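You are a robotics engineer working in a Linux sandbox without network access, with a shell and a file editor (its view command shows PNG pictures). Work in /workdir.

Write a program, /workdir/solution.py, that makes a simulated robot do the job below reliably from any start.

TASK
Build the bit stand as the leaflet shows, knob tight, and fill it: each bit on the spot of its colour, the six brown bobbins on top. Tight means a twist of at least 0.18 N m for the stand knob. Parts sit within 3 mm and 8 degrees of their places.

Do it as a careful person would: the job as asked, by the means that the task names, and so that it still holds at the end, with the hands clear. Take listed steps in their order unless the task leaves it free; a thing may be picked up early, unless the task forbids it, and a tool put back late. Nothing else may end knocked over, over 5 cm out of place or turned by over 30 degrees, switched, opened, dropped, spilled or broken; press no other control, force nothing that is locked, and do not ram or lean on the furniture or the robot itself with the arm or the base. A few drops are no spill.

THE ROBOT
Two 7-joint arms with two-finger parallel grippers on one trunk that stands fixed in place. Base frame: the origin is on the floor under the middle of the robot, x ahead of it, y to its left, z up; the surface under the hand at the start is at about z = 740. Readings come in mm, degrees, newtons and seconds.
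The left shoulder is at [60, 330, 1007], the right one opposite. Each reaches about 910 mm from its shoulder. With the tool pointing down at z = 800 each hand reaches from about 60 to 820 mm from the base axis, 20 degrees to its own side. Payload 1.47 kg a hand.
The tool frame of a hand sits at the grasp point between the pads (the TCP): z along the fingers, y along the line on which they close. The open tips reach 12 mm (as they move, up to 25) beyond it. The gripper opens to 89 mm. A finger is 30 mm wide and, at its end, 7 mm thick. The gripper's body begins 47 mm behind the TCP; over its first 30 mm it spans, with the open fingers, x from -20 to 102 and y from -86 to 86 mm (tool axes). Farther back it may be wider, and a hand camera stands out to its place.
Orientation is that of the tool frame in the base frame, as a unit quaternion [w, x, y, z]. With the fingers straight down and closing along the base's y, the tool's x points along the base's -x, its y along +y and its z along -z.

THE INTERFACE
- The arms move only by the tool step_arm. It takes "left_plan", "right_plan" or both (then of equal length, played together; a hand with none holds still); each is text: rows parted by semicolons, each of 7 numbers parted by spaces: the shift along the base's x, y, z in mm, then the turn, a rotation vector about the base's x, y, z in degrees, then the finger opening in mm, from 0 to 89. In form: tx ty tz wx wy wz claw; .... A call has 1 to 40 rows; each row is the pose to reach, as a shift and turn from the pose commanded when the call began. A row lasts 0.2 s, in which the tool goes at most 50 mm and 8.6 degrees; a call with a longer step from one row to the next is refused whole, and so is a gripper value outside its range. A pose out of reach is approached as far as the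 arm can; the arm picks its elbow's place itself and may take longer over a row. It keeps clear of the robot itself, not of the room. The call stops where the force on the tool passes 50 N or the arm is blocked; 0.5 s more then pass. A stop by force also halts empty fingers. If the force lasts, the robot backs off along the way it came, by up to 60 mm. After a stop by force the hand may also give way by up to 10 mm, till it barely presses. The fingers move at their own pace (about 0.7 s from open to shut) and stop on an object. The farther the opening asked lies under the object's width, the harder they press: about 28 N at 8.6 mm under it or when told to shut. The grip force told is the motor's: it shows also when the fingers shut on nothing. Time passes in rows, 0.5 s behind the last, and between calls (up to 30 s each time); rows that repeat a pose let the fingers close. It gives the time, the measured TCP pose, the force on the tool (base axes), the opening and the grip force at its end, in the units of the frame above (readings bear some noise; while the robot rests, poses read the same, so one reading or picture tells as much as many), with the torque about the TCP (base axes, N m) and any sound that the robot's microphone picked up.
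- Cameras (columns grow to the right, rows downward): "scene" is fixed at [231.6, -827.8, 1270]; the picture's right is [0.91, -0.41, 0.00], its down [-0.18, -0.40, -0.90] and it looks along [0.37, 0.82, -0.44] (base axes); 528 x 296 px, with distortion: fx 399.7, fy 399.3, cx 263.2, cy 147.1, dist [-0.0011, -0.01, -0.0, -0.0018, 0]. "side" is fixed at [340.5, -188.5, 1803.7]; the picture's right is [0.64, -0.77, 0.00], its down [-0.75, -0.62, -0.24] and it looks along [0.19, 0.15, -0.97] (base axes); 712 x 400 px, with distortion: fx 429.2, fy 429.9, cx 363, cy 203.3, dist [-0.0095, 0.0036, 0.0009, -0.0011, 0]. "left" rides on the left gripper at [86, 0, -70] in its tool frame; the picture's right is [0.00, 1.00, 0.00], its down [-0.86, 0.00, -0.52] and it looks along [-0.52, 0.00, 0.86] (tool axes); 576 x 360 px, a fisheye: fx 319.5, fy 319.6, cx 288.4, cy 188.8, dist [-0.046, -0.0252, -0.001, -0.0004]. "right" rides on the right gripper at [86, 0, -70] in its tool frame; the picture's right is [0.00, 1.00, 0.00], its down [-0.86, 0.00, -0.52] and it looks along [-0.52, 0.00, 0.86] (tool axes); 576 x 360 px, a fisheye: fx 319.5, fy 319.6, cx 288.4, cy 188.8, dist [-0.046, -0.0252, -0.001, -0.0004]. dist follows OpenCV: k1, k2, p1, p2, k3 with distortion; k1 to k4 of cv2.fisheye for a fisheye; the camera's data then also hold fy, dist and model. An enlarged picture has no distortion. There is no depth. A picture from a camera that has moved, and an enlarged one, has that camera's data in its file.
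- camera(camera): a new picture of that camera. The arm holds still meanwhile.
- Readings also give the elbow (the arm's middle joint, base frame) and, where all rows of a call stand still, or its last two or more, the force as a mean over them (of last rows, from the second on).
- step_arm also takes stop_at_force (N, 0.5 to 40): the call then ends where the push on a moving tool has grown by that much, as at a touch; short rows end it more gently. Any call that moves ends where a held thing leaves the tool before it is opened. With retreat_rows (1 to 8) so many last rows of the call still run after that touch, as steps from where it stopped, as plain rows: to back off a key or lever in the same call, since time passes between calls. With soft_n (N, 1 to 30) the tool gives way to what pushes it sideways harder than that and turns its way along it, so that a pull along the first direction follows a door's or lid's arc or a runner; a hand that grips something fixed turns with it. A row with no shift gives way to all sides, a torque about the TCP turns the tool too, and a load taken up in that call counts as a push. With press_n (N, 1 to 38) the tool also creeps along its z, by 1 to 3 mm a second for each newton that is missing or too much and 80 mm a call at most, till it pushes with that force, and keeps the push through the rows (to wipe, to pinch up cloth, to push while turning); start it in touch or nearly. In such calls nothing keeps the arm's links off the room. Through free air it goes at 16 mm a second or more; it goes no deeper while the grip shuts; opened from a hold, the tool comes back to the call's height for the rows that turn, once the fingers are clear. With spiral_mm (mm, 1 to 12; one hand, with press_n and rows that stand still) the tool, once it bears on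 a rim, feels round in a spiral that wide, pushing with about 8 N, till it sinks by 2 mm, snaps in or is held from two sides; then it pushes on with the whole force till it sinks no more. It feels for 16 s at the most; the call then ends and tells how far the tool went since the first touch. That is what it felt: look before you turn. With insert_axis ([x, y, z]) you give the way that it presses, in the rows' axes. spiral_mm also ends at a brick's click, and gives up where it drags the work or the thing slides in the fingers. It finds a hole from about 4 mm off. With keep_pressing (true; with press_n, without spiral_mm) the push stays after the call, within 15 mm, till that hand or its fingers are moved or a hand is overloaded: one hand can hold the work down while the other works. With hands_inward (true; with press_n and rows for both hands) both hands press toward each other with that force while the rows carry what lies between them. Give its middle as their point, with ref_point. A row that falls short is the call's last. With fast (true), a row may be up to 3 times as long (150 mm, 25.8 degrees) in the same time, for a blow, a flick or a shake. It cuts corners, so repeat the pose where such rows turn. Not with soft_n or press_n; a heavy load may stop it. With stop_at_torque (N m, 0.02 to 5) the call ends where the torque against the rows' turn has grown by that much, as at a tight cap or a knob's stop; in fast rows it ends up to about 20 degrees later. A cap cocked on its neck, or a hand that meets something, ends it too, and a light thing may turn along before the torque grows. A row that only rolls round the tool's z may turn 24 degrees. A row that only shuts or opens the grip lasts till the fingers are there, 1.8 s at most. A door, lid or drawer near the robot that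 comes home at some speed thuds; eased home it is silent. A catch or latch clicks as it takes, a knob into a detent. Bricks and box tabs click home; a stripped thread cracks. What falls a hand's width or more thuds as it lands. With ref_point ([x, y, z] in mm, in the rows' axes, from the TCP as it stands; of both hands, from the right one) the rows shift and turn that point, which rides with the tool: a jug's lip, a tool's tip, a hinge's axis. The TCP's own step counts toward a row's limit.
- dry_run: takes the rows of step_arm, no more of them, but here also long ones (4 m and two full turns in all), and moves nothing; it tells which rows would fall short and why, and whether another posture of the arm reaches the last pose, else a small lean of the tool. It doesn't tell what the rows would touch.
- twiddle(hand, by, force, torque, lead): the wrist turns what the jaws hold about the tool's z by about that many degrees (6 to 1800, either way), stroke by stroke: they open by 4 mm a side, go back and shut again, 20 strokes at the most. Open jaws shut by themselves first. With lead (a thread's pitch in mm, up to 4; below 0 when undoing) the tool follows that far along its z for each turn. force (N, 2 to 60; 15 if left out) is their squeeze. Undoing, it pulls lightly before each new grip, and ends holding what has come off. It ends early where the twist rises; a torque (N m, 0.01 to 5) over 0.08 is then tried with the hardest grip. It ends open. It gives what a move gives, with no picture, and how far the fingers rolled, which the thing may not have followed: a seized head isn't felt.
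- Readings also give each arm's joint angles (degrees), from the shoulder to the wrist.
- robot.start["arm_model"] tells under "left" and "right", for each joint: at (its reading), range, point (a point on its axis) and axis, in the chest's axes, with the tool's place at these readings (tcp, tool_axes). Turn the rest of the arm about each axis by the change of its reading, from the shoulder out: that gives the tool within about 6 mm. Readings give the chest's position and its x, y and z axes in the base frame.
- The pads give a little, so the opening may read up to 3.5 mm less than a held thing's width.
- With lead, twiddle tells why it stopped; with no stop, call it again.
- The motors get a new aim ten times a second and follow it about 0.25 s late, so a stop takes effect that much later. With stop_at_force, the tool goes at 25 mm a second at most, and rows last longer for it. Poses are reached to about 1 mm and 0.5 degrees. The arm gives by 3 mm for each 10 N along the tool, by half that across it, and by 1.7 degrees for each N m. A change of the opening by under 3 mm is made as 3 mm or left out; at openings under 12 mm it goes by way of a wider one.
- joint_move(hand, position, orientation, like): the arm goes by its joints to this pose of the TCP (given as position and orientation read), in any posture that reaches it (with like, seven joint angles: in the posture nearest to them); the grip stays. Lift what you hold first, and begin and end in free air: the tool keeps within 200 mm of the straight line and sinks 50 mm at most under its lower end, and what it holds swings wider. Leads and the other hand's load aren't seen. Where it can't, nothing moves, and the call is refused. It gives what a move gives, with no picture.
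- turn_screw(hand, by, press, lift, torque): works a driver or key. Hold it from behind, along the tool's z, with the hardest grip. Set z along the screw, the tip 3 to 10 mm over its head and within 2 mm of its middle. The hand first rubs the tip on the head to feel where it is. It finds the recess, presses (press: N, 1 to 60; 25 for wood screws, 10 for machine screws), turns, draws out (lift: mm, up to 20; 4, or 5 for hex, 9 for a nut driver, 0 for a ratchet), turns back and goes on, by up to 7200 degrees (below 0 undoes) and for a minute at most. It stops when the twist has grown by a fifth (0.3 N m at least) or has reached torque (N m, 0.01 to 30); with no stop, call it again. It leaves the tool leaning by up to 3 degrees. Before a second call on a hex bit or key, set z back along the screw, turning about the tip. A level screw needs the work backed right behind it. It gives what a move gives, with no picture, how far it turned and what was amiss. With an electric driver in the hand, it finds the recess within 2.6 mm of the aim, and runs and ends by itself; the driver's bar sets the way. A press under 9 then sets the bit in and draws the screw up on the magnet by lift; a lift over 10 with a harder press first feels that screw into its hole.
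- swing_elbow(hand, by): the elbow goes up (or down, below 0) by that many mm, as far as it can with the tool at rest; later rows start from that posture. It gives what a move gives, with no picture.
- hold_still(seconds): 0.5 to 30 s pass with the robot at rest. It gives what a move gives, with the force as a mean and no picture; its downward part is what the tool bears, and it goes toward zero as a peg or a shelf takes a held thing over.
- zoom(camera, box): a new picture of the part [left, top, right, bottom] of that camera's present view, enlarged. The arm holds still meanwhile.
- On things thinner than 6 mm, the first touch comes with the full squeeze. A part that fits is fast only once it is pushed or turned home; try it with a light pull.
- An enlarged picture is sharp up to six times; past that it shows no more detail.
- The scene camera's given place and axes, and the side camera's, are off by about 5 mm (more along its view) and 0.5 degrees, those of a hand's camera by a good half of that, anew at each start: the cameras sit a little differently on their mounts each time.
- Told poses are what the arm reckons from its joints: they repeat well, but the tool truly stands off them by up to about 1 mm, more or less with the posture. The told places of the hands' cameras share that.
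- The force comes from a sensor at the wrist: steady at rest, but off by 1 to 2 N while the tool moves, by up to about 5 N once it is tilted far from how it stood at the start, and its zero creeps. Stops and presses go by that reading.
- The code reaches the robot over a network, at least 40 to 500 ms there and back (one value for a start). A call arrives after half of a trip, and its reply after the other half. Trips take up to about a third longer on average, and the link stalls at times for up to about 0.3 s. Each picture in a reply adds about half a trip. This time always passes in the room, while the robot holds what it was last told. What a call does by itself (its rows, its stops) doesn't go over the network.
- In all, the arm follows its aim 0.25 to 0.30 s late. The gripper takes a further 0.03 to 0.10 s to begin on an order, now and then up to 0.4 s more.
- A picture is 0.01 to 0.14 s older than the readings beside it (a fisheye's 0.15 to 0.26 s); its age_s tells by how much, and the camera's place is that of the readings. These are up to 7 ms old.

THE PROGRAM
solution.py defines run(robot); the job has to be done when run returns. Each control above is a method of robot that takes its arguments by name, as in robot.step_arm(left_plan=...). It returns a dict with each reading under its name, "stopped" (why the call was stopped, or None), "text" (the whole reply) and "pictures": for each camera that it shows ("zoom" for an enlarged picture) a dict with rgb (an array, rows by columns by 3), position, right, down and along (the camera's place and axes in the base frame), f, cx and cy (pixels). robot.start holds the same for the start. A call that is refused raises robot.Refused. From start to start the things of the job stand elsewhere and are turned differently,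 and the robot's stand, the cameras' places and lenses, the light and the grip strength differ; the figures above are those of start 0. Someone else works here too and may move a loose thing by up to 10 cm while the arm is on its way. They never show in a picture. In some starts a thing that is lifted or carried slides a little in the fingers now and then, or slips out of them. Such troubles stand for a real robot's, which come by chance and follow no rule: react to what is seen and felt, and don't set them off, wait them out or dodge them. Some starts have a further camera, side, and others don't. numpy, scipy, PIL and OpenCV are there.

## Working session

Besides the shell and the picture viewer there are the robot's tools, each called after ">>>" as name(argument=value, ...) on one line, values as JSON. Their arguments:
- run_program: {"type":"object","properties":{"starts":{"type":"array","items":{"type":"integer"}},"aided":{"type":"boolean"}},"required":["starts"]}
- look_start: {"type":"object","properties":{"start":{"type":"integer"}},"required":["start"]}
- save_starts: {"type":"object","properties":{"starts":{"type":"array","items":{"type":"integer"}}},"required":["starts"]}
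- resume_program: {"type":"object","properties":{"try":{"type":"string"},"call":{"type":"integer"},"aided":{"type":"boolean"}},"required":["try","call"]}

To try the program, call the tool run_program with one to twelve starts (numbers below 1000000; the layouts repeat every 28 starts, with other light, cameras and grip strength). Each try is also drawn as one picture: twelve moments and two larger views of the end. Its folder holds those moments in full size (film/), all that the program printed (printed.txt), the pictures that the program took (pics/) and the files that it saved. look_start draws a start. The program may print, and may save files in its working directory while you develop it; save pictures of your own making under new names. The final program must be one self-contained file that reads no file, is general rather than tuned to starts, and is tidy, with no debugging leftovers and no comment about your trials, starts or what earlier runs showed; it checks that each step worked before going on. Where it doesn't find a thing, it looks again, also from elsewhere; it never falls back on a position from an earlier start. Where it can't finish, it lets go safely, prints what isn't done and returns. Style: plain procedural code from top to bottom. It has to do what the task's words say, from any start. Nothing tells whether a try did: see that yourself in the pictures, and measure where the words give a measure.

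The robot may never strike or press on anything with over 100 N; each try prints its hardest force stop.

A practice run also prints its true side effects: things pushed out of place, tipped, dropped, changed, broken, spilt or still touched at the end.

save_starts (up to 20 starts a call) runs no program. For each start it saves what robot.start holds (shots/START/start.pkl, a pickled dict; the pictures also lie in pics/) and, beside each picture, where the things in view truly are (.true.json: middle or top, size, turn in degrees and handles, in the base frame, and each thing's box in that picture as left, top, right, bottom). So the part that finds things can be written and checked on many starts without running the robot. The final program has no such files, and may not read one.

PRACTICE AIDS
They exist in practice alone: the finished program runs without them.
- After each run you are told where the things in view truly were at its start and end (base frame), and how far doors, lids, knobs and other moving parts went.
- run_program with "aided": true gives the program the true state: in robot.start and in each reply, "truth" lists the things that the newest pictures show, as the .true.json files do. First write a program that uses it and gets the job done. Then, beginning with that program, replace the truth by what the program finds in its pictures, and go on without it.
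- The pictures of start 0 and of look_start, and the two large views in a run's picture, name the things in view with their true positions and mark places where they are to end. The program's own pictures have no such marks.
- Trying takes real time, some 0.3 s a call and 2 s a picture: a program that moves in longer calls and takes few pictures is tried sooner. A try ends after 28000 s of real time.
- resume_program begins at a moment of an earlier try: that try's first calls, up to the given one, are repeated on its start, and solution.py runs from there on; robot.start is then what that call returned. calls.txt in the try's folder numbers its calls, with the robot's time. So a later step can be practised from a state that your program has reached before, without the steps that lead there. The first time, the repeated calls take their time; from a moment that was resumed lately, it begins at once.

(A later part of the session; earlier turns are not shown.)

>>> run_program(starts=[97,87,88,89,90,91,92,93,95,96,98,99])

```text
start 97: the program ran to its end; ended at 2841 s after 1328 calls; force stops 0; side effects: none; picture: runs/034_start97/film.png
truly, at the start (base frame, mm): bit stand base middle [670.0, 10.0, 809.0], turned -90.0 degrees; barrel stone middle [596.0, 198.0, 757.0], turned 178.0 degrees; bullet stone middle [732.0, 140.0, 755.0], turned -31.0 degrees; ball stone middle [740.0, 294.0, 754.0], turned 139.0 degrees; cup stone middle [691.0, 208.0, 758.0], turned -56.0 degrees; saucer stone middle [778.0, 201.0, 760.0], turned -91.0 degrees; felt cone middle [660.0, 307.0, 760.0], turned -59.0 degrees; rubber point middle [785.0, 66.0, 755.0], turned 93.0 degrees; bristle wheel middle [739.0, 233.0, 756.0], turned -80.0 degrees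; flap wheel middle [686.0, 363.0, 758.0], turned 164.0 degrees; buffing wheel middle [766.0, 160.0, 760.0], turned -154.0 degrees; turned spacer middle [610.0, -260.0, 764.0], turned -90.0 degrees; upper tier middle [504.0, -174.0, 777.0], turned 121.0 degrees; sanding bobbin middle [673.0, -113.0, 755.0], turned 71.0 degrees; sanding bobbin middle [800.0, -152.0, 755.0], turned 112.0 degrees; sanding bobbin middle [766.0, -325.0, 755.0], turned -133.0 degrees
truly, at the end (base frame, mm): bit stand base middle [676.0, 13.0, 809.0], turned -91.0 degrees; barrel stone middle [610.0, 12.0, 792.0], turned -73.0 degrees; bullet stone middle [622.0, -27.0, 794.0], turned 63.0 degrees; ball stone middle [655.0, -50.0, 792.0], turned 52.0 degrees; cup stone middle [695.0, -50.0, 791.0], turned 116.0 degrees; saucer stone middle [729.0, -26.0, 791.0], turned 124.0 degrees; felt cone middle [742.0, 12.0, 794.0], turned 25.0 degrees; rubber point middle [729.0, 50.0, 793.0], turned 60.0 degrees; bristle wheel middle [696.0, 75.0, 791.0], turned 7.0 degrees; flap wheel middle [656.0, 76.0, 791.0], turned 33.0 degrees; buffing wheel middle [623.0, 52.0, 790.0], turned 40.0 degrees; turned spacer middle [675.0, 13.0, 785.0], turned 86.0 degrees; upper tier middle [675.0, 13.0, 829.0], turned -153.0 degrees; sanding bobbin middle [641.0, 14.0, 833.0], turned 97.0 degrees; sanding bobbin middle [691.0, -17.0, 833.0], turned 158.0 degrees; sanding bobbin middle [710.0, 11.0, 833.0], turned 179.0 degrees

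start 87: the program ran to its end; ended at 2320 s after 1151 calls; force stops 0; side effects: none; picture: runs/034_start87/film.png
truly, at the start (base frame, mm): bit stand base middle [620.0, -40.0, 809.0], turned -90.0 degrees; barrel stone middle [669.0, 170.0, 761.0], turned -49.0 degrees; bullet stone middle [747.0, 56.0, 755.0], turned -58.0 degrees; ball stone middle [604.0, 286.0, 756.0], turned 115.0 degrees; cup stone middle [771.0, 157.0, 762.0], turned 86.0 degrees; saucer stone middle [586.0, 146.0, 759.0], turned 103.0 degrees; felt cone middle [680.0, 282.0, 755.0], turned -68.0 degrees; rubber point middle [603.0, 104.0, 759.0], turned -148.0 degrees; bristle wheel middle [718.0, 328.0, 759.0], turned 83.0 degrees; flap wheel middle [639.0, 321.0, 758.0], turned 159.0 degrees; buffing wheel middle [601.0, -185.0, 756.0], turned -159.0 degrees; turned spacer middle [523.0, -277.0, 764.0], turned 116.0 degrees; upper tier middle [451.0, -114.0, 776.0], turned -68.0 degrees; sanding bobbin middle [752.0, 113.0, 755.0], turned 14.0 degrees; sanding bobbin middle [760.0, -206.0, 755.0], turned 57.0 degrees; sanding bobbin middle [675.0, -309.0, 755.0], turned -33.0 degrees
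truly, at the end (base frame, mm): bit stand base middle [622.0, -41.0, 809.0], turned -90.0 degrees; barrel stone middle [556.0, -41.0, 791.0], turned 104.0 degrees; bullet stone middle [568.0, -79.0, 794.0], turned 93.0 degrees; ball stone middle [601.0, -103.0, 792.0], turned 57.0 degrees; cup stone middle [642.0, -104.0, 791.0], turned 143.0 degrees; saucer stone middle [675.0, -79.0, 790.0], turned 121.0 degrees; felt cone middle [688.0, -41.0, 794.0], turned 4.0 degrees; rubber point middle [676.0, -2.0, 793.0], turned 83.0 degrees; bristle wheel middle [643.0, 22.0, 790.0], turned -27.0 degrees; flap wheel middle [602.0, 22.0, 791.0], turned 82.0 degrees; buffing wheel middle [569.0, -2.0, 790.0], turned -46.0 degrees; turned spacer middle [622.0, -40.0, 785.0], turned 112.0 degrees; upper tier middle [622.0, -41.0, 829.0], turned -90.0 degrees; sanding bobbin middle [606.0, -70.0, 833.0], turned 130.0 degrees; sanding bobbin middle [640.0, -11.0, 833.0], turned 58.0 degrees; sanding bobbin middle [640.0, -70.0, 833.0], turned -118.0 degrees

start 88: the program ran to its end; ended at 2810 s after 1328 calls; force stops 0; side effects: none; picture: runs/034_start88/film.png
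truly, at the start (base frame, mm): bit stand base middle [620.0, -40.0, 809.0], turned -90.0 degrees; barrel stone middle [627.0, 165.0, 761.0], turned -143.0 degrees; bullet stone middle [554.0, 136.0, 755.0], turned 177.0 degrees; ball stone middle [620.0, 210.0, 758.0], turned 79.0 degrees; cup stone middle [678.0, 155.0, 754.0], turned 163.0 degrees; saucer stone middle [719.0, 113.0, 760.0], turned 63.0 degrees; felt cone middle [742.0, 201.0, 756.0], turned -53.0 degrees; rubber point middle [742.0, 69.0, 755.0], turned -153.0 degrees; bristle wheel middle [654.0, 304.0, 759.0], turned -150.0 degrees; flap wheel middle [717.0, 288.0, 758.0], turned -178.0 degrees; buffing wheel middle [750.0, -30.0, 760.0], turned 25.0 degrees; turned spacer middle [520.0, -303.0, 764.0], turned -118.0 degrees; upper tier middle [523.0, -203.0, 778.0], turned -157.0 degrees; sanding bobbin middle [762.0, -189.0, 755.0], turned -124.0 degrees; sanding bobbin middle [730.0, -143.0, 755.0], turned 92.0 degrees; sanding bobbin middle [766.0, -355.0, 755.0], turned 4.0 degrees
truly, at the end (base frame, mm): bit stand base middle [622.0, -39.0, 809.0], turned -90.0 degrees; barrel stone middle [557.0, -39.0, 792.0], turned 72.0 degrees; bullet stone middle [569.0, -79.0, 794.0], turned -64.0 degrees; ball stone middle [601.0, -102.0, 792.0], turned 77.0 degrees; cup stone middle [643.0, -102.0, 791.0], turned 85.0 degrees; saucer stone middle [676.0, -78.0, 790.0], turned 143.0 degrees; felt cone middle [688.0, -39.0, 794.0], turned 31.0 degrees; rubber point middle [675.0, -1.0, 793.0], turned 23.0 degrees; bristle wheel middle [642.0, 23.0, 790.0], turned -52.0 degrees; flap wheel middle [602.0, 23.0, 791.0], turned 80.0 degrees; buffing wheel middle [569.0, 0.0, 790.0], turned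 97.0 degrees; turned spacer middle [622.0, -39.0, 785.0], turned 16.0 degrees; upper tier middle [622.0, -39.0, 829.0], turned -149.0 degrees; sanding bobbin middle [639.0, -9.0, 833.0], turned -57.0 degrees; sanding bobbin middle [605.0, -9.0, 833.0], turned 29.0 degrees; sanding bobbin middle [588.0, -39.0, 833.0], turned 73.0 degrees

start 89: the program ran to its end; ended at 2394 s after 1068 calls; force stops 0; side effects: none; picture: runs/034_start89/film.png
truly, at the start (base frame, mm): bit stand base middle [620.0, 10.0, 809.0], turned -90.0 degrees; barrel stone middle [753.0, 204.0, 757.0], turned -83.0 degrees; bullet stone middle [698.0, 207.0, 755.0], turned -89.0 degrees; ball stone middle [662.0, 348.0, 754.0], turned 44.0 degrees; cup stone middle [549.0, 175.0, 754.0], turned 173.0 degrees; saucer stone middle [748.0, 50.0, 760.0], turned 165.0 degrees; felt cone middle [613.0, 363.0, 756.0], turned -97.0 degrees; rubber point middle [561.0, 213.0, 755.0], turned 14.0 degrees; bristle wheel middle [696.0, 315.0, 759.0], turned 103.0 degrees; flap wheel middle [739.0, 271.0, 758.0], turned -1.0 degrees; buffing wheel middle [609.0, 128.0, 760.0], turned 20.0 degrees; turned spacer middle [433.0, -258.0, 754.0], turned 86.0 degrees; upper tier middle [555.0, -160.0, 778.0], turned -90.0 degrees; sanding bobbin middle [766.0, -63.0, 755.0], turned 154.0 degrees; sanding bobbin middle [746.0, -212.0, 755.0], turned 68.0 degrees; sanding bobbin middle [647.0, -234.0, 759.0], turned -160.0 degrees
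truly, at the end (base frame, mm): bit stand base middle [621.0, 9.0, 809.0], turned -90.0 degrees; barrel stone middle [555.0, 9.0, 791.0], turned 32.0 degrees; bullet stone middle [568.0, -29.0, 794.0], turned 32.0 degrees; ball stone middle [601.0, -53.0, 792.0], turned 18.0 degrees; cup stone middle [641.0, -53.0, 791.0], turned -5.0 degrees; saucer stone middle [674.0, -30.0, 791.0], turned 127.0 degrees; felt cone middle [687.0, 9.0, 794.0], turned -32.0 degrees; rubber point middle [675.0, 48.0, 793.0], turned -87.0 degrees; bristle wheel middle [642.0, 72.0, 790.0], turned -23.0 degrees; flap wheel middle [601.0, 72.0, 791.0], turned 98.0 degrees; buffing wheel middle [568.0, 48.0, 790.0], turned 101.0 degrees; turned spacer middle [621.0, 10.0, 785.0], turned -95.0 degrees; upper tier middle [621.0, 9.0, 829.0], turned -90.0 degrees; sanding bobbin middle [655.0, 10.0, 833.0], turned -157.0 degrees; sanding bobbin middle [639.0, -19.0, 833.0], turned -120.0 degrees; sanding bobbin middle [587.0, 9.0, 833.0], turned 63.0 degrees

start 90: the program ran to its end; ended at 2159 s after 1096 calls; force stops 0; side effects: none; picture: runs/034_start90/film.png
truly, at the start (base frame, mm): bit stand base middle [620.0, -40.0, 809.0], turned -90.0 degrees; barrel stone middle [746.0, 166.0, 757.0], turned -58.0 degrees; bullet stone middle [556.0, 129.0, 755.0], turned 162.0 degrees; ball stone middle [684.0, 185.0, 754.0], turned 174.0 degrees; cup stone middle [739.0, 38.0, 754.0], turned 43.0 degrees; saucer stone middle [721.0, 92.0, 760.0], turned 13.0 degrees; felt cone middle [642.0, 188.0, 760.0], turned 144.0 degrees; rubber point middle [758.0, -63.0, 755.0], turned 1.0 degrees; bristle wheel middle [606.0, 329.0, 759.0], turned -116.0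 degrees; flap wheel middle [646.0, 325.0, 758.0], turned -113.0 degrees; buffing wheel middle [669.0, 99.0, 760.0], turned 83.0 degrees; turned spacer middle [560.0, -310.0, 764.0], turned -90.0 degrees; upper tier middle [470.0, -223.0, 778.0], turned 170.0 degrees; sanding bobbin middle [625.0, -236.0, 755.0], turned -2.0 degrees; sanding bobbin middle [734.0, 1.0, 755.0], turned -53.0 degrees; sanding bobbin middle [761.0, -291.0, 755.0], turned -98.0 degrees
truly, at the end (base frame, mm): bit stand base middle [622.0, -41.0, 809.0], turned -90.0 degrees; barrel stone middle [556.0, -41.0, 791.0], turned 101.0 degrees; bullet stone middle [568.0, -79.0, 794.0], turned 72.0 degrees; ball stone middle [601.0, -104.0, 792.0], turned 54.0 degrees; cup stone middle [642.0, -104.0, 791.0], turned 117.0 degrees; saucer stone middle [675.0, -79.0, 791.0], turned 142.0 degrees; felt cone middle [688.0, -41.0, 794.0], turned 3.0 degrees; rubber point middle [675.0, -3.0, 794.0], turned 61.0 degrees; bristle wheel middle [642.0, 22.0, 790.0], turned 33.0 degrees; flap wheel middle [602.0, 22.0, 791.0], turned 82.0 degrees; buffing wheel middle [569.0, -3.0, 790.0], turned 98.0 degrees; turned spacer middle [622.0, -41.0, 785.0], turned -8.0 degrees; upper tier middle [622.0, -41.0, 829.0], turned -150.0 degrees; sanding bobbin middle [605.0, -71.0, 833.0], turned 151.0 degrees; sanding bobbin middle [588.0, -42.0, 833.0], turned 95.0 degrees; sanding bobbin middle [640.0, -71.0, 833.0], turned -151.0 degrees

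start 91: the program ran to its end; ended at 3089 s after 1439 calls; force stops 0; side effects: none; picture: runs/034_start91/film.png
truly, at the start (base frame, mm): bit stand base middle [620.0, -40.0, 809.0], turned -90.0 degrees; barrel stone middle [643.0, 56.0, 757.0], turned 86.0 degrees; bullet stone middle [685.0, 94.0, 755.0], turned -10.0 degrees; ball stone middle [728.0, 318.0, 754.0], turned -40.0 degrees; cup stone middle [573.0, -168.0, 754.0], turned 157.0 degrees; saucer stone middle [557.0, 134.0, 760.0], turned 24.0 degrees; felt cone middle [728.0, 265.0, 756.0], turned -152.0 degrees; rubber point middle [642.0, -151.0, 755.0], turned -89.0 degrees; bristle wheel middle [581.0, 311.0, 759.0], turned 75.0 degrees; flap wheel middle [678.0, 217.0, 758.0], turned 66.0 degrees; buffing wheel middle [738.0, 66.0, 760.0], turned 20.0 degrees; turned spacer middle [503.0, -315.0, 764.0], turned -54.0 degrees; upper tier middle [453.0, -218.0, 776.0], turned 119.0 degrees; sanding bobbin middle [761.0, -168.0, 755.0], turned -135.0 degrees; sanding bobbin middle [731.0, -89.0, 755.0], turned 109.0 degrees; sanding bobbin middle [778.0, -333.0, 761.0], turned -98.0 degrees
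truly, at the end (base frame, mm): bit stand base middle [621.0, -41.0, 809.0], turned -90.0 degrees; barrel stone middle [555.0, -41.0, 791.0], turned -106.0 degrees; bullet stone middle [567.0, -80.0, 794.0], turned 63.0 degrees; ball stone middle [601.0, -104.0, 792.0], turned 101.0 degrees; cup stone middle [642.0, -104.0, 791.0], turned 93.0 degrees; saucer stone middle [675.0, -80.0, 790.0], turned 113.0 degrees; felt cone middle [686.0, -42.0, 794.0], turned 7.0 degrees; rubber point middle [675.0, -3.0, 793.0], turned 31.0 degrees; bristle wheel middle [643.0, 22.0, 791.0], turned 59.0 degrees; flap wheel middle [601.0, 21.0, 791.0], turned 107.0 degrees; buffing wheel middle [568.0, -2.0, 791.0], turned 97.0 degrees; turned spacer middle [621.0, -41.0, 785.0], turned -169.0 degrees; upper tier middle [621.0, -41.0, 829.0], turned 95.0 degrees; sanding bobbin middle [655.0, -38.0, 833.0], turned -155.0 degrees; sanding bobbin middle [607.0, -72.0, 833.0], turned 102.0 degrees; sanding bobbin middle [601.0, -13.0, 833.0], turned 67.0 degrees

start 92: the program ran to its end; ended at 2124 s after 1187 calls; force stops 0; side effects: bs orange on the floor; picture: runs/034_start92/film.png
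truly, at the start (base frame, mm): bit stand base middle [620.0, -40.0, 809.0], turned -90.0 degrees; barrel stone middle [759.0, 108.0, 757.0], turned 142.0 degrees; bullet stone middle [555.0, 109.0, 755.0], turned 45.0 degrees; ball stone middle [713.0, 207.0, 754.0], turned -132.0 degrees; cup stone middle [741.0, -138.0, 754.0], turned 154.0 degrees; saucer stone middle [688.0, 127.0, 760.0], turned 21.0 degrees; felt cone middle [728.0, 248.0, 756.0], turned -21.0 degrees; rubber point middle [591.0, 167.0, 759.0], turned -29.0 degrees; bristle wheel middle [620.0, 233.0, 763.0], turned -180.0 degrees; flap wheel middle [669.0, 315.0, 758.0], turned 85.0 degrees; buffing wheel middle [698.0, 86.0, 760.0], turned 156.0 degrees; turned spacer middle [506.0, -312.0, 764.0], turned -65.0 degrees; upper tier middle [555.0, -210.0, 778.0], turned -90.0 degrees; sanding bobbin middle [614.0, 72.0, 755.0], turned 47.0 degrees; sanding bobbin middle [737.0, -93.0, 755.0], turned 164.0 degrees; sanding bobbin middle [781.0, -297.0, 761.0], turned 113.0 degrees
truly, at the end (base frame, mm): bit stand base middle [620.0, -40.0, 809.0], turned -90.0 degrees; barrel stone middle [554.0, -40.0, 792.0], turned 73.0 degrees; bullet stone middle [289.0, -68.0, 6.0], turned 36.0 degrees; ball stone middle [600.0, -103.0, 792.0], turned 88.0 degrees; cup stone middle [641.0, -102.0, 791.0], turned 117.0 degrees; saucer stone middle [674.0, -79.0, 790.0], turned 144.0 degrees; felt cone middle [728.0, 248.0, 756.0], turned -21.0 degrees; rubber point middle [591.0, 167.0, 759.0], turned -29.0 degrees; bristle wheel middle [620.0, 233.0, 763.0], turned -180.0 degrees; flap wheel middle [669.0, 315.0, 758.0], turned 85.0 degrees; buffing wheel middle [698.0, 86.0, 760.0], turned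 156.0 degrees; turned spacer middle [506.0, -312.0, 764.0], turned -65.0 degrees; upper tier middle [555.0, -210.0, 778.0], turned -90.0 degrees; sanding bobbin middle [614.0, 72.0, 755.0], turned 47.0 degrees; sanding bobbin middle [737.0, -93.0, 755.0], turned 163.0 degrees; sanding bobbin middle [781.0, -297.0, 761.0], turned 113.0 degrees

start 93: the program ran to its end; ended at 2566 s after 1150 calls; force stops 0; side effects: none; picture: runs/034_start93/film.png
truly, at the start (base frame, mm): bit stand base middle [574.0, 10.0, 809.0], turned 7.0 degrees; barrel stone middle [682.0, 234.0, 757.0], turned 121.0 degrees; bullet stone middle [592.0, 231.0, 777.0], turned -90.0 degrees; ball stone middle [740.0, 282.0, 754.0], turned 19.0 degrees; cup stone middle [686.0, 188.0, 754.0], turned 172.0 degrees; saucer stone middle [622.0, 153.0, 764.0], turned 150.0 degrees; felt cone middle [646.0, 384.0, 756.0], turned -36.0 degrees; rubber point middle [765.0, 218.0, 755.0], turned -97.0 degrees; bristle wheel middle [734.0, 240.0, 759.0], turned -95.0 degrees; flap wheel middle [683.0, 359.0, 758.0], turned -126.0 degrees; buffing wheel middle [725.0, 156.0, 760.0], turned -58.0 degrees; turned spacer middle [539.0, -262.0, 764.0], turned -42.0 degrees; upper tier middle [555.0, -160.0, 778.0], turned -90.0 degrees; sanding bobbin middle [764.0, -169.0, 755.0], turned 28.0 degrees; sanding bobbin middle [757.0, -111.0, 755.0], turned 178.0 degrees; sanding bobbin middle [692.0, -308.0, 755.0], turned -75.0 degrees
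truly, at the end (base frame, mm): bit stand base middle [576.0, 9.0, 809.0], turned 7.0 degrees; barrel stone middle [584.0, -56.0, 791.0], turned -150.0 degrees; bullet stone middle [621.0, -39.0, 794.0], turned -159.0 degrees; ball stone middle [640.0, -4.0, 792.0], turned -150.0 degrees; cup stone middle [635.0, 38.0, 791.0], turned -32.0 degrees; saucer stone middle [607.0, 67.0, 790.0], turned -49.0 degrees; felt cone middle [567.0, 75.0, 794.0], turned 111.0 degrees; rubber point middle [530.0, 57.0, 793.0], turned 78.0 degrees; bristle wheel middle [511.0, 21.0, 790.0], turned 66.0 degrees; flap wheel middle [516.0, -19.0, 791.0], turned 81.0 degrees; buffing wheel middle [544.0, -49.0, 790.0], turned 101.0 degrees; turned spacer middle [575.0, 9.0, 785.0], turned 164.0 degrees; upper tier middle [576.0, 9.0, 829.0], turned -1.0 degrees; sanding bobbin middle [547.0, -7.0, 833.0], turned 109.0 degrees; sanding bobbin middle [575.0, -25.0, 833.0], turned 124.0 degrees; sanding bobbin middle [577.0, 44.0, 833.0], turned 53.0 degrees

start 95: the program ran to its end; ended at 2307 s after 1097 calls; force stops 0; side effects: none; picture: runs/034_start95/film.png
truly, at the start (base frame, mm): bit stand base middle [620.0, 10.0, 809.0], turned -90.0 degrees; barrel stone middle [721.0, 179.0, 757.0], turned 141.0 degrees; bullet stone middle [693.0, 137.0, 755.0], turned -16.0 degrees; ball stone middle [744.0, 323.0, 754.0], turned 141.0 degrees; cup stone middle [606.0, 180.0, 758.0], turned -33.0 degrees; saucer stone middle [552.0, 216.0, 756.0], turned 64.0 degrees; felt cone middle [628.0, 284.0, 760.0], turned -10.0 degrees; rubber point middle [602.0, 229.0, 759.0], turned 147.0 degrees; bristle wheel middle [718.0, 370.0, 759.0], turned -151.0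 degrees; flap wheel middle [614.0, 357.0, 758.0], turned -80.0 degrees; buffing wheel middle [748.0, 126.0, 760.0], turned -167.0 degrees; turned spacer middle [513.0, -238.0, 764.0], turned -64.0 degrees; upper tier middle [555.0, -160.0, 778.0], turned -90.0 degrees; sanding bobbin middle [739.0, -151.0, 755.0], turned -17.0 degrees; sanding bobbin middle [634.0, -88.0, 755.0], turned 125.0 degrees; sanding bobbin middle [749.0, -262.0, 755.0], turned 128.0 degrees
truly, at the end (base frame, mm): bit stand base middle [622.0, 8.0, 809.0], turned -90.0 degrees; barrel stone middle [556.0, 8.0, 791.0], turned 73.0 degrees; bullet stone middle [569.0, -31.0, 794.0], turned 98.0 degrees; ball stone middle [603.0, -54.0, 792.0], turned 97.0 degrees; cup stone middle [642.0, -55.0, 791.0], turned 107.0 degrees; saucer stone middle [676.0, -31.0, 791.0], turned 174.0 degrees; felt cone middle [688.0, 8.0, 794.0], turned 33.0 degrees; rubber point middle [676.0, 47.0, 794.0], turned 61.0 degrees; bristle wheel middle [643.0, 72.0, 791.0], turned -64.0 degrees; flap wheel middle [601.0, 71.0, 791.0], turned 83.0 degrees; buffing wheel middle [569.0, 47.0, 790.0], turned 77.0 degrees; turned spacer middle [622.0, 8.0, 785.0], turned 131.0 degrees; upper tier middle [622.0, 8.0, 829.0], turned -90.0 degrees; sanding bobbin middle [588.0, 8.0, 833.0], turned -89.0 degrees; sanding bobbin middle [605.0, -22.0, 833.0], turned -21.0 degrees; sanding bobbin middle [656.0, 8.0, 833.0], turned -50.0 degrees

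start 96: the program ran to its end; ended at 2466 s after 1090 calls; force stops 0; side effects: none; picture: runs/034_start96/film.png
truly, at the start (base frame, mm): bit stand base middle [620.0, -40.0, 809.0], turned -90.0 degrees; barrel stone middle [603.0, 77.0, 757.0], turned 11.0 degrees; bullet stone middle [717.0, 155.0, 755.0], turned 146.0 degrees; ball stone middle [713.0, 331.0, 754.0], turned 61.0 degrees; cup stone middle [713.0, 121.0, 754.0], turned -6.0 degrees; saucer stone middle [752.0, 90.0, 760.0], turned -44.0 degrees; felt cone middle [700.0, 288.0, 756.0], turned 122.0 degrees; rubber point middle [694.0, 90.0, 755.0], turned 43.0 degrees; bristle wheel middle [616.0, 343.0, 759.0], turned -70.0 degrees; flap wheel middle [592.0, 224.0, 774.0], turned -90.0 degrees; buffing wheel middle [550.0, 107.0, 756.0], turned 140.0 degrees; turned spacer middle [480.0, -294.0, 764.0], turned 81.0 degrees; upper tier middle [534.0, -216.0, 778.0], turned 176.0 degrees; sanding bobbin middle [762.0, -167.0, 755.0], turned -102.0 degrees; sanding bobbin middle [759.0, 35.0, 755.0], turned -63.0 degrees; sanding bobbin middle [697.0, -426.0, 761.0], turned -55.0 degrees
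truly, at the end (base frame, mm): bit stand base middle [622.0, -41.0, 809.0], turned -90.0 degrees; barrel stone middle [556.0, -39.0, 792.0], turned 67.0 degrees; bullet stone middle [569.0, -79.0, 794.0], turned 69.0 degrees; ball stone middle [601.0, -103.0, 792.0], turned 64.0 degrees; cup stone middle [642.0, -103.0, 791.0], turned 124.0 degrees; saucer stone middle [676.0, -80.0, 790.0], turned 145.0 degrees; felt cone middle [688.0, -41.0, 794.0], turned -34.0 degrees; rubber point middle [676.0, -2.0, 793.0], turned -129.0 degrees; bristle wheel middle [643.0, 22.0, 790.0], turned 66.0 degrees; flap wheel middle [601.0, 22.0, 791.0], turned 173.0 degrees; buffing wheel middle [569.0, -2.0, 790.0], turned -137.0 degrees; turned spacer middle [622.0, -41.0, 785.0], turned -48.0 degrees; upper tier middle [622.0, -41.0, 829.0], turned 155.0 degrees; sanding bobbin middle [656.0, -38.0, 833.0], turned -124.0 degrees; sanding bobbin middle [603.0, -13.0, 833.0], turned 89.0 degrees; sanding bobbin middle [588.0, -43.0, 833.0], turned -117.0 degrees

start 98: the program ran to its end; ended at 2211 s after 1109 calls; force stops 0; side effects: none; picture: runs/034_start98/film.png
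truly, at the start (base frame, mm): bit stand base middle [620.0, -40.0, 809.0], turned -90.0 degrees; barrel stone middle [745.0, 143.0, 757.0], turned -108.0 degrees; bullet stone middle [783.0, 108.0, 746.0], turned -164.0 degrees; ball stone middle [635.0, 334.0, 753.0], turned 45.0 degrees; cup stone middle [763.0, -19.0, 754.0], turned -151.0 degrees; saucer stone middle [756.0, 41.0, 760.0], turned -130.0 degrees; felt cone middle [702.0, 332.0, 756.0], turned -57.0 degrees; rubber point middle [662.0, 119.0, 759.0], turned -91.0 degrees; bristle wheel middle [691.0, 268.0, 759.0], turned -166.0 degrees; flap wheel middle [683.0, 224.0, 758.0], turned 76.0 degrees; buffing wheel middle [620.0, 80.0, 764.0], turned -120.0 degrees; turned spacer middle [491.0, -304.0, 764.0], turned -49.0 degrees; upper tier middle [555.0, -210.0, 778.0], turned -90.0 degrees; sanding bobbin middle [685.0, -251.0, 759.0], turned -92.0 degrees; sanding bobbin middle [759.0, -88.0, 755.0], turned -180.0 degrees; sanding bobbin middle [738.0, -324.0, 755.0], turned 22.0 degrees
truly, at the end (base frame, mm): bit stand base middle [622.0, -41.0, 809.0], turned -90.0 degrees; barrel stone middle [556.0, -41.0, 791.0], turned 72.0 degrees; bullet stone middle [569.0, -80.0, 794.0], turned -118.0 degrees; ball stone middle [602.0, -104.0, 792.0], turned 55.0 degrees; cup stone middle [642.0, -104.0, 791.0], turned 106.0 degrees; saucer stone middle [676.0, -80.0, 790.0], turned 118.0 degrees; felt cone middle [688.0, -41.0, 794.0], turned 32.0 degrees; rubber point middle [676.0, -2.0, 793.0], turned 26.0 degrees; bristle wheel middle [643.0, 21.0, 791.0], turned 30.0 degrees; flap wheel middle [602.0, 22.0, 791.0], turned 111.0 degrees; buffing wheel middle [569.0, -2.0, 790.0], turned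 39.0 degrees; turned spacer middle [622.0, -41.0, 785.0], turned 24.0 degrees; upper tier middle [622.0, -41.0, 829.0], turned -90.0 degrees; sanding bobbin middle [639.0, -11.0, 833.0], turned -56.0 degrees; sanding bobbin middle [657.0, -41.0, 833.0], turned -155.0 degrees; sanding bobbin middle [605.0, -11.0, 833.0], turned 60.0 degrees

start 99: the program ran to its end; ended at 2562 s after 1185 calls; force stops 0; side effects: none; picture: runs/034_start99/film.png
truly, at the start (base frame, mm): bit stand base middle [599.0, -41.0, 809.0], turned -163.0 degrees; barrel stone middle [537.0, 175.0, 757.0], turned -6.0 degrees; bullet stone middle [748.0, -3.0, 755.0], turned -50.0 degrees; ball stone middle [685.0, 302.0, 754.0], turned 122.0 degrees; cup stone middle [731.0, 97.0, 754.0], turned -54.0 degrees; saucer stone middle [676.0, 159.0, 760.0], turned 165.0 degrees; felt cone middle [601.0, 298.0, 756.0], turned 60.0 degrees; rubber point middle [557.0, 109.0, 755.0], turned 153.0 degrees; bristle wheel middle [565.0, 261.0, 759.0], turned -125.0 degrees; flap wheel middle [709.0, 259.0, 758.0], turned 130.0 degrees; buffing wheel middle [734.0, 141.0, 760.0], turned -19.0 degrees; turned spacer middle [470.0, -314.0, 764.0], turned -90.0 degrees; upper tier middle [555.0, -210.0, 778.0], turned -90.0 degrees; sanding bobbin middle [756.0, -200.0, 755.0], turned -2.0 degrees; sanding bobbin middle [654.0, -207.0, 759.0], turned 157.0 degrees; sanding bobbin middle [607.0, -278.0, 755.0], turned -4.0 degrees
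truly, at the end (base frame, mm): bit stand base middle [601.0, -42.0, 809.0], turned -163.0 degrees; barrel stone middle [581.0, 21.0, 792.0], turned -141.0 degrees; bullet stone middle [549.0, -2.0, 794.0], turned 64.0 degrees; ball stone middle [535.0, -40.0, 792.0], turned 98.0 degrees; cup stone middle [547.0, -79.0, 791.0], turned 67.0 degrees; saucer stone middle [579.0, -104.0, 790.0], turned 102.0 degrees; felt cone middle [620.0, -105.0, 794.0], turned -125.0 degrees; rubber point middle [653.0, -82.0, 793.0], turned 57.0 degrees; bristle wheel middle [667.0, -44.0, 790.0], turned -34.0 degrees; flap wheel middle [656.0, -4.0, 791.0], turned 24.0 degrees; buffing wheel middle [623.0, 20.0, 790.0], turned 35.0 degrees; turned spacer middle [601.0, -42.0, 785.0], turned 19.0 degrees; upper tier middle [601.0, -42.0, 829.0], turned -164.0 degrees; sanding bobbin middle [591.0, -8.0, 833.0], turned 60.0 degrees; sanding bobbin middle [568.0, -34.0, 833.0], turned 155.0 degrees; sanding bobbin middle [611.0, -75.0, 833.0], turned -34.0 degrees
```

```bash
cd /workdir && for d in runs/034_start*; do echo "$d: $(grep -E '^[a-z].*: |^not done|^the ' $d/log.txt | grep -v '^===' | uniq -c | head -8 | cut -c1-90 | tr '\n' ';')"; done; grep -c spiral_mm runs/034*/log.txt | tr '\n' ' '; n=$(grep -n "^orange bit: " runs/034_start92/log.txt | head -1 | cut -d: -f1); sed -n "$((n-42)),$((n+8))p" runs/034_start92/log.txt | grep -v "fit \(measured\|check\)" | sed 's/J\[[^]]*\]//; s/  */ /g' | cut -c1-220
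```

```text
runs/034_start87:       1 brown bobbin: the part slipped out of the fingers;
runs/034_start88:       1 spacer: the spacer is not right in its place;      1 knob: the knob is not on the rod;      1 knob: the knob part is not where it was;
runs/034_start89:       1 purple bit: the purple part is not where it was;
runs/034_start90: 
runs/034_start91:       1 green bit: the part slipped out of the fingers;      1 green bit: the green part is not to be seen in the fingers;      1 orange bit: the part slipped out of the fingers;      1 brown bobbin: the brown bobbin does not go into its socket;      1 setting it down as it is: the brown part cannot be put down as it is held;      1 setting it down right here: the part slipped out of the fingers;
runs/034_start92:       1 orange bit: the left arm was stopped on its way: stopped (left hand): the held thi;     17 orange bit: no loose orange part is in sight;      1 main.Setback: no loose orange part is in sight;      1 dev.Cut: too many setbacks;
runs/034_start93:       1 brown bobbin: the brown part is not where it was;
runs/034_start95: 
runs/034_start96: 
runs/034_start97:       2 knob: the knob is not on the rod;      1 knob: the right hand did not get where it was sent;
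runs/034_start98: 
runs/034_start99:       2 purple bit: the right hand met something on its way;      1 tier: the tier part is not to be seen in the fingers;      1 the part slipped out of the fingers;
runs/034_start87/log.txt:1 runs/034_start88/log.txt:1 runs/034_start89/log.txt:0 runs/034_start90/log.txt:0 runs/034_start91/log.txt:0 runs/034_start92/log.txt:0 runs/034_start93/log.txt:0 runs/034_start95/log.txt:0 runs/034_start96/log.txt:0 runs/034_start97/log.txt:0 runs/034_start98/log.txt:0 runs/034_start99/log.txt:1  grip <kind=blue p=[-11.87 -0.18 21.11] R=[-0.49 0.07 -0.87] lean=30 touch=[0. 0. 0.] hand=left> side
 fit sight_stand n[230] d[-0.11 0.09 0. ] t[ 0. 0. -0.09] s0.79
 #232 step_arm l1 {'stop_at_force': 4} t459 p[579.9 -98.4 837.7] w15.5 g28.2 F[ 0.3 -0.5 -0.2] M0.02 
 grip <kind=blue p=[-12.02 -0.01 20.93] R=[-0.5 0.08 -0.86] lean=30 touch=[0. 0. 0.] hand=left> 
 tip [0. 0. 0.]
 fit sight_stand n[230, 234] d[-0.03 -0.08 0.01] t[0. 0. 0.06] s0.76
 fit sight_mouth n[234] d[0.16 0.08 0.25] t[0. 0. 0.] s0.77
 #235 step_arm l38 {'stop_at_force': 9, 'soft_n': 1.5} t469 p[579.7 -97.9 823. ] w15.5 g28.1 F[ 0.8 -0.4 -0.3] M0.02 
 sunk [ 0.54 -0.29 8.86]
 #236 step_arm l9 {'stop_at_force': 9, 'soft_n': 1.5} t472 p[580.6 -98.3 818.5] w15.5 g28.0 F[-0.4 1. 7.1] M0.03 
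 sunk [-0.77 0.26 13.18]
 fit sight_mouth n[238] d[0.05 0.2 0.01] t[0. 0. 0.] s0.61
 beside False
 #239 step_arm l3 t476 p[580.5 -98.4 818.6] w20.8 g0.0 F[ 0.7 -0.2 -0.2] M0.0 
 #240 step_arm l1 t477 p[579.4 -97.8 837.6] w20.8 g0.2 F[ 0.9 -0.5 -0.3] M0.02 
 #241 step_arm l1 t478 p[580.5 -98.7 844.3] w20.8 g0.1 F[ 0.7 -0.3 -0.3] M0.0 
 seat blue (array([ 0.46, 0. , -0.03]), 0.81)
 #244 step_arm l6 t481 p[580. -98.1 974.1] w20.8 g0.0 F[ 0.9 -0.6 -0.5] M0.03 
=== orange bit call 244 t481 real 427 cpu 42
 #245 step_arm l3 t483 p[580.3 -97.9 974.5] w88.8 g0.1 F[ 0.6 -0.5 -0.1] M0.03 
 #246 joint_move l t487 p[487.2 86.7 980.2] w88.8 g0.0 F[ 0.7 -0.5 -0.2] M0.02 
 #249 joint_move l t491 p[525.4 172.8 980.9] w88.8 g0.1 F[ 0.4 -0.4 -0.3] M-0.01 
 stock 3.1s orange76@562,102,756/0.0
 plan_fitting 0.6s <kind=orange p=[562.44 101.61 756.26] R=[ 0.71 -0.7 0.04] score=0.76> [[right, left], None]
 plan_shifting 2.2s [left, <kind=orange p=[33. 0. 21.] R=[1. 0. 0.] lean=-90.00 touch=[ -0. -0. -27.]>, [538.46 125.41 775.97], z[ 0.03 -0.03 -1. ]]
 #252 step_arm l3 t500 p[525.4 172.8 980.8] w7.9 g0.0 F[ 0.5 -0.3 -0.3] M-0.03 
 #253 joint_move l t502 p[538.6 125. 974.3] w7.9 g0.1 F[ 0.6 -0.4 -0.4] M-0.01 
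 #254 step_arm l6 {'stop_at_force': 5} t509 p[538.3 125.3 808.8] w7.9 g0.0 F[ 0.6 -0.3 -0.1] M0.0 
 #257 step_arm l1 t512 p[539. 126. 808.8] w7.9 g0.0 F[ 0.4 -0.3 -0.2] M0.0 
 #258 step_arm l12 {'stop_at_force': 3} t515 p[538.5 125.3 776.9] w7.9 g0.0 F[ 0.5 -0.2 -0.1] M-0.01 
 #259 step_arm l3 t516 p[538.4 125.3 776.9] w2.6 g24.6 F[ 0.5 0.1 -0.2] M0.0 
 #260 step_arm l2 t518 p[538.5 125.2 827.2] w2.6 g24.5 F[ 0.6 -0.1 -0.2] M0.0 
 grip <kind=orange p=[33.41 -0.07 20.82] R=[ 1. -0. -0.01] lean=-90.00 touch=[ -0. -0. -27.] hand=left> 
 #263 step_arm l6 t522 p[538.3 126. 974.5] w2.6 g25.0 F[ 0.5 -0.2 -0.8] M-0.01 
 #264 joint_move l t525 p[368.3 0.6 974.4] w0.0 g22.7 F[ 0.4 -0.2 -0.4] M-0.01 STOP stopped (left hand): the held thing left the tool; the commanded pose is now the measured one heard: thud, thud
orange bit: the left arm was stopped on its way: stopped (left hand): the held thing left the tool; the commanded pose is now the measured one
 #265 joint_move l t526 p[360.4 -1.9 974.6] w0.0 g22.8 F[ 0.5 -0.2 -0.3] M-0.01 heard: thud, thud, thud, thud
 #266 step_arm l6 {'stop_at_force': 5} t534 p[360.6 -2. 783.2] w0.0 g23.0 F[ 0.6 -0.3 -0.5] M-0.01 
 #267 step_arm l9 {'stop_at_force': 2} t537 p[361.1 -2. 766.3] w0.0 g22.6 F[ 0.5 -0.2 -0.3] M0.0 
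 #268 step_arm l3 t538 p[361.1 -2. 766.4] w7.9 g0.0 F[ 0.6 -0.2 -0.2] M0.0 
 #269 step_arm l1 t539 p[360.3 -1.6 801. ] w7.9 g0.1 F[ 0.6 0. -0.5] M-0.01 
 #270 step_arm l6 t541 p[360.6 -1.4 975.6] w7.9 g0.0 F[ 0.5 -0.4 -0.5] M-0.01 
=== orange bit call 270 t541 real 468 cpu 49
 #271 step_arm l3 t543 p[360.8 -1.6 975.5] w88.4 g0.0 F[ 0.4 -0.3 -0.3] M-0.01 
```

```bash
cd /workdir && grep -h "^ *#.*step_arm" runs/03[124]*/log.txt | grep -oE " w[0-3]\.[0-9] g[0-9]{2}" | awk '{print $1}' | sort | uniq -c | tr '\n' ' '; echo; for s in 97 88; do echo "--- $s"; a=$(grep -n "^=== knob" runs/034_start$s/log.txt | head -1 | cut -d: -f1); b=$(grep -n "^=== brown" runs/034_start$s/log.txt | head -1 | cut -d: -f1); sed -n "${a},${b}p" runs/034_start$s/log.txt | grep -E "twiddle|seat|^knob|===|press_n|find_rod|stock" | sed 's/J\[[^]]*\]//; s/  */ /g' | cut -c1-250; done
```

```text
    444 w0.0      15 w2.3       5 w2.4      10 w2.5       8 w2.6      25 w2.7      46 w2.8      58 w2.9       5 w3.0      20 w3.1      29 w3.2 
--- 97
=== knob call 710 t1442 real 1271 cpu 99
 stock 0.8s brown77@757,-316,756/-0.0 brown74@683,-198,758/-0.4 knob70@740,-267,772/1.0 brown68@713,-190,760/-0.0
 fit find_rod n[733, 736] d[ 0.32 0.12 -0.3 ] t[0. 0. 0.] s0.72
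 #747 step_arm l4 {'press_n': 14, 'insert_axis': [0, 0, -1], 'keep_pressing': True} t1519 p[612.9 90.6 786.4] w0.0 g19.7 F[-5.3 1.3 14.3] M0.01 
 #748 twiddle r {'by': 1800, 'force': 15, 'torque': 0.26, 'lead': 1.5} t1538 p[669.6 11.2 903.1] w0.0 g20.7 F[ 0.1 0.2 -0.1] M0.01 STOP the grip shut on nothing fingers rolled: 100.0|strokes: 2
knob: the knob is not on the rod
=== knob call 762 t1563 real 1425 cpu 102
 seat knob None
 stock 1.5s brown75@757,-315,756/-0.0 brown74@815,-147,756/-0.0 brown70@683,-197,756/0.0 brown68@694,-398,747/-1.0 brown65@714,-189,760/-0.0 brown61@687,-122,760/0.3
 stock 3.7s brown77@757,-316,756/-0.0 brown71@814,-147,758/0.2 brown71@693,-398,747/-1.0 brown70@686,-120,759/0.2 brown68@683,-197,756/-0.0 brown63@714,-189,760/-0.1
 stock 3.4s brown72@693,-398,747/-1.0 knob65@428,-36,757/0.3
 stock 0.8s knob65@430,-35,758/0.3
=== knob call 850 t1736 real 1570 cpu 116
 stock 0.6s knob67@437,-21,763/1.0
 fit find_rod n[874, 877] d[-0.7 0.09 -0.3 ] t[0. 0. 0.] s0.64
 #889 step_arm r4 {'press_n': 14, 'insert_axis': [0, 0, -1], 'keep_pressing': True} t1812 p[613.9 -70.7 786.6] w0.0 g20.5 F[-9.1 -4.7 14.8] M-0.04 
 #890 twiddle l {'by': 1800, 'force': 15, 'torque': 0.26, 'lead': 1.5} t1877 p[670.7 11.4 900.7] w42.6 g0.1 F[ 0. -0.9 0.6] M-0.01 fingers rolled: 1210.0|strokes: 7
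 seat knob (array([ 1.65, -0.54, 5.18]), 0.63)
 #894 twiddle l {'by': 1800, 'force': 15, 'torque': 0.26, 'lead': 1.5} t1942 p[671.1 9.9 894.5] w42.6 g0.0 F[ 0. -0.8 0.8] M0.0 fingers rolled: 900.0|strokes: 6
 seat knob None
knob: the knob is not on the rod
=== knob call 910 t1967 real 2061 cpu 120
 seat knob (array([-0.43, 0.24, 1.7 ]), 0.71)
 #930 step_arm r4 {'press_n': 14, 'insert_axis': [0, 0, -1], 'keep_pressing': True} t2011 p[616.4 -68.8 786.5] w0.0 g20.6 F[-10.3 -4. 15.4] M-0.09 
 #931 twiddle l {'by': 1800, 'force': 15, 'torque': 0.26, 'lead': 1.5} t2046 p[674.8 11.7 900.4] w44.1 g0.0 F[-0.2 -0.7 0.7] M-0.01 STOP the twist at the wrist rose to the torque asked for fingers rolled: 323.0|strokes: 5
 #932 twiddle l {'by': 1800, 'force': 15, 'torque': 0.26, 'lead': 1.5} t2057 p[674.6 12.1 901.1] w44.1 g0.0 F[-0.1 -0.8 0.7] M-0.01 STOP the twist at the wrist rose to the torque asked for fingers rolled: 0.0|strokes: 2
knob: the right hand did not get where it was sent
=== knob call 944 t2075 real 2262 cpu 123
 seat knob (array([-0.37, 0.21, 0.44]), 0.71)
=== brown bobbin call 950 t2085 real 2270 cpu 123
--- 88
=== knob call 704 t1399 real 1231 cpu 92
 stock 0.6s brown81@769,-367,762/0.3 knob70@697,-387,774/1.0
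 fit find_rod n[727, 730] d[1.06 1.23 2.02] t[0. 0. 0.] s0.68
 #742 step_arm l4 {'press_n': 14, 'insert_axis': [0, 0, -1], 'keep_pressing': True} t1473 p[563.2 42. 786.4] w0.0 g15.3 F[-8. 3.8 15.8] M-0.05 
 #743 twiddle r {'by': 1800, 'force': 15, 'torque': 0.26, 'lead': 1.5} t1492 p[620.4 -38. 904.4] w0.0 g15.9 F[ 0.7 1.3 -0.8] M-0.03 STOP the grip shut on nothing fingers rolled: 120.0|strokes: 2
knob: the knob is not on the rod
=== knob call 756 t1513 real 1386 cpu 96
 seat knob None
 stock 1.2s brown79@751,-290,757/-0.0 brown78@771,-368,757/-0.0 brown68@774,-245,758/-0.4
 stock 3.1s brown82@726,-64,757/-0.0 brown82@751,-292,757/-0.0 brown81@770,-369,757/-0.0 brown79@753,-180,757/-0.0 brown74@776,-242,748/0.1 brown71@747,-141,758/-0.3
 stock 3.4s knob64@391,-163,759/0.3
 stock 0.8s 
knob: the knob part is not where it was
=== knob call 833 t1655 real 1501 cpu 108
 stock 0.6s knob61@390,-163,757/0.2
=== knob call 859 t1720 real 1555 cpu 112
 stock 0.7s 
 stock 1.3s knob64@389,-159,765/1.0
 stock 0.7s knob56@390,-159,764/1.0
 fit find_rod n[899, 902] d[-1.56 -1.01 -1.79] t[0. 0. 0.] s0.72
 #914 step_arm r4 {'press_n': 14, 'insert_axis': [0, 0, -1], 'keep_pressing': True} t1828 p[ 563.6 -119.8 788.6] w0.0 g16.3 F[-6.9 -1.1 16.6] M-0.06 
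 #915 twiddle l {'by': 1800, 'force': 15, 'torque': 0.26, 'lead': 1.5} t1891 p[621.4 -39.9 903.5] w44.0 g0.1 F[0.5 0. 0. ] M-0.01 fingers rolled: 1030.0|strokes: 7
 seat knob (array([0.53, 0.43, 4.06]), 0.63)
 #919 twiddle l {'by': 1800, 'force': 15, 'torque': 0.26, 'lead': 1.5} t1954 p[621.6 -39.8 895.9] w42.8 g0.0 F[ 0.6 -0.1 -0.1] M-0.01 fingers rolled: 900.0|strokes: 6
 seat knob (array([0.43, 0.69, 0.96]), 0.67)
 #923 twiddle l {'by': 1800, 'force': 15, 'torque': 0.26, 'lead': 1.5} t1991 p[621.5 -39. 895.1] w42.8 g0.1 F[0.9 0. 0.1] M-0.01 STOP the twist at the wrist rose to the torque asked for fingers rolled: 232.0|strokes: 4
 #924 twiddle l {'by': 1800, 'force': 15, 'torque': 0.26, 'lead': 1.5} t2003 p[620.8 -38.9 895. ] w42.8 g0.0 F[0.7 0.3 0. ] M-0.02 STOP the twist at the wrist rose to the torque asked for fingers rolled: 1.0|strokes: 2
 seat knob (array([0.19, 0.25, 0.1 ]), 0.62)
=== brown bobbin call 941 t2030 real 2211 cpu 118
```

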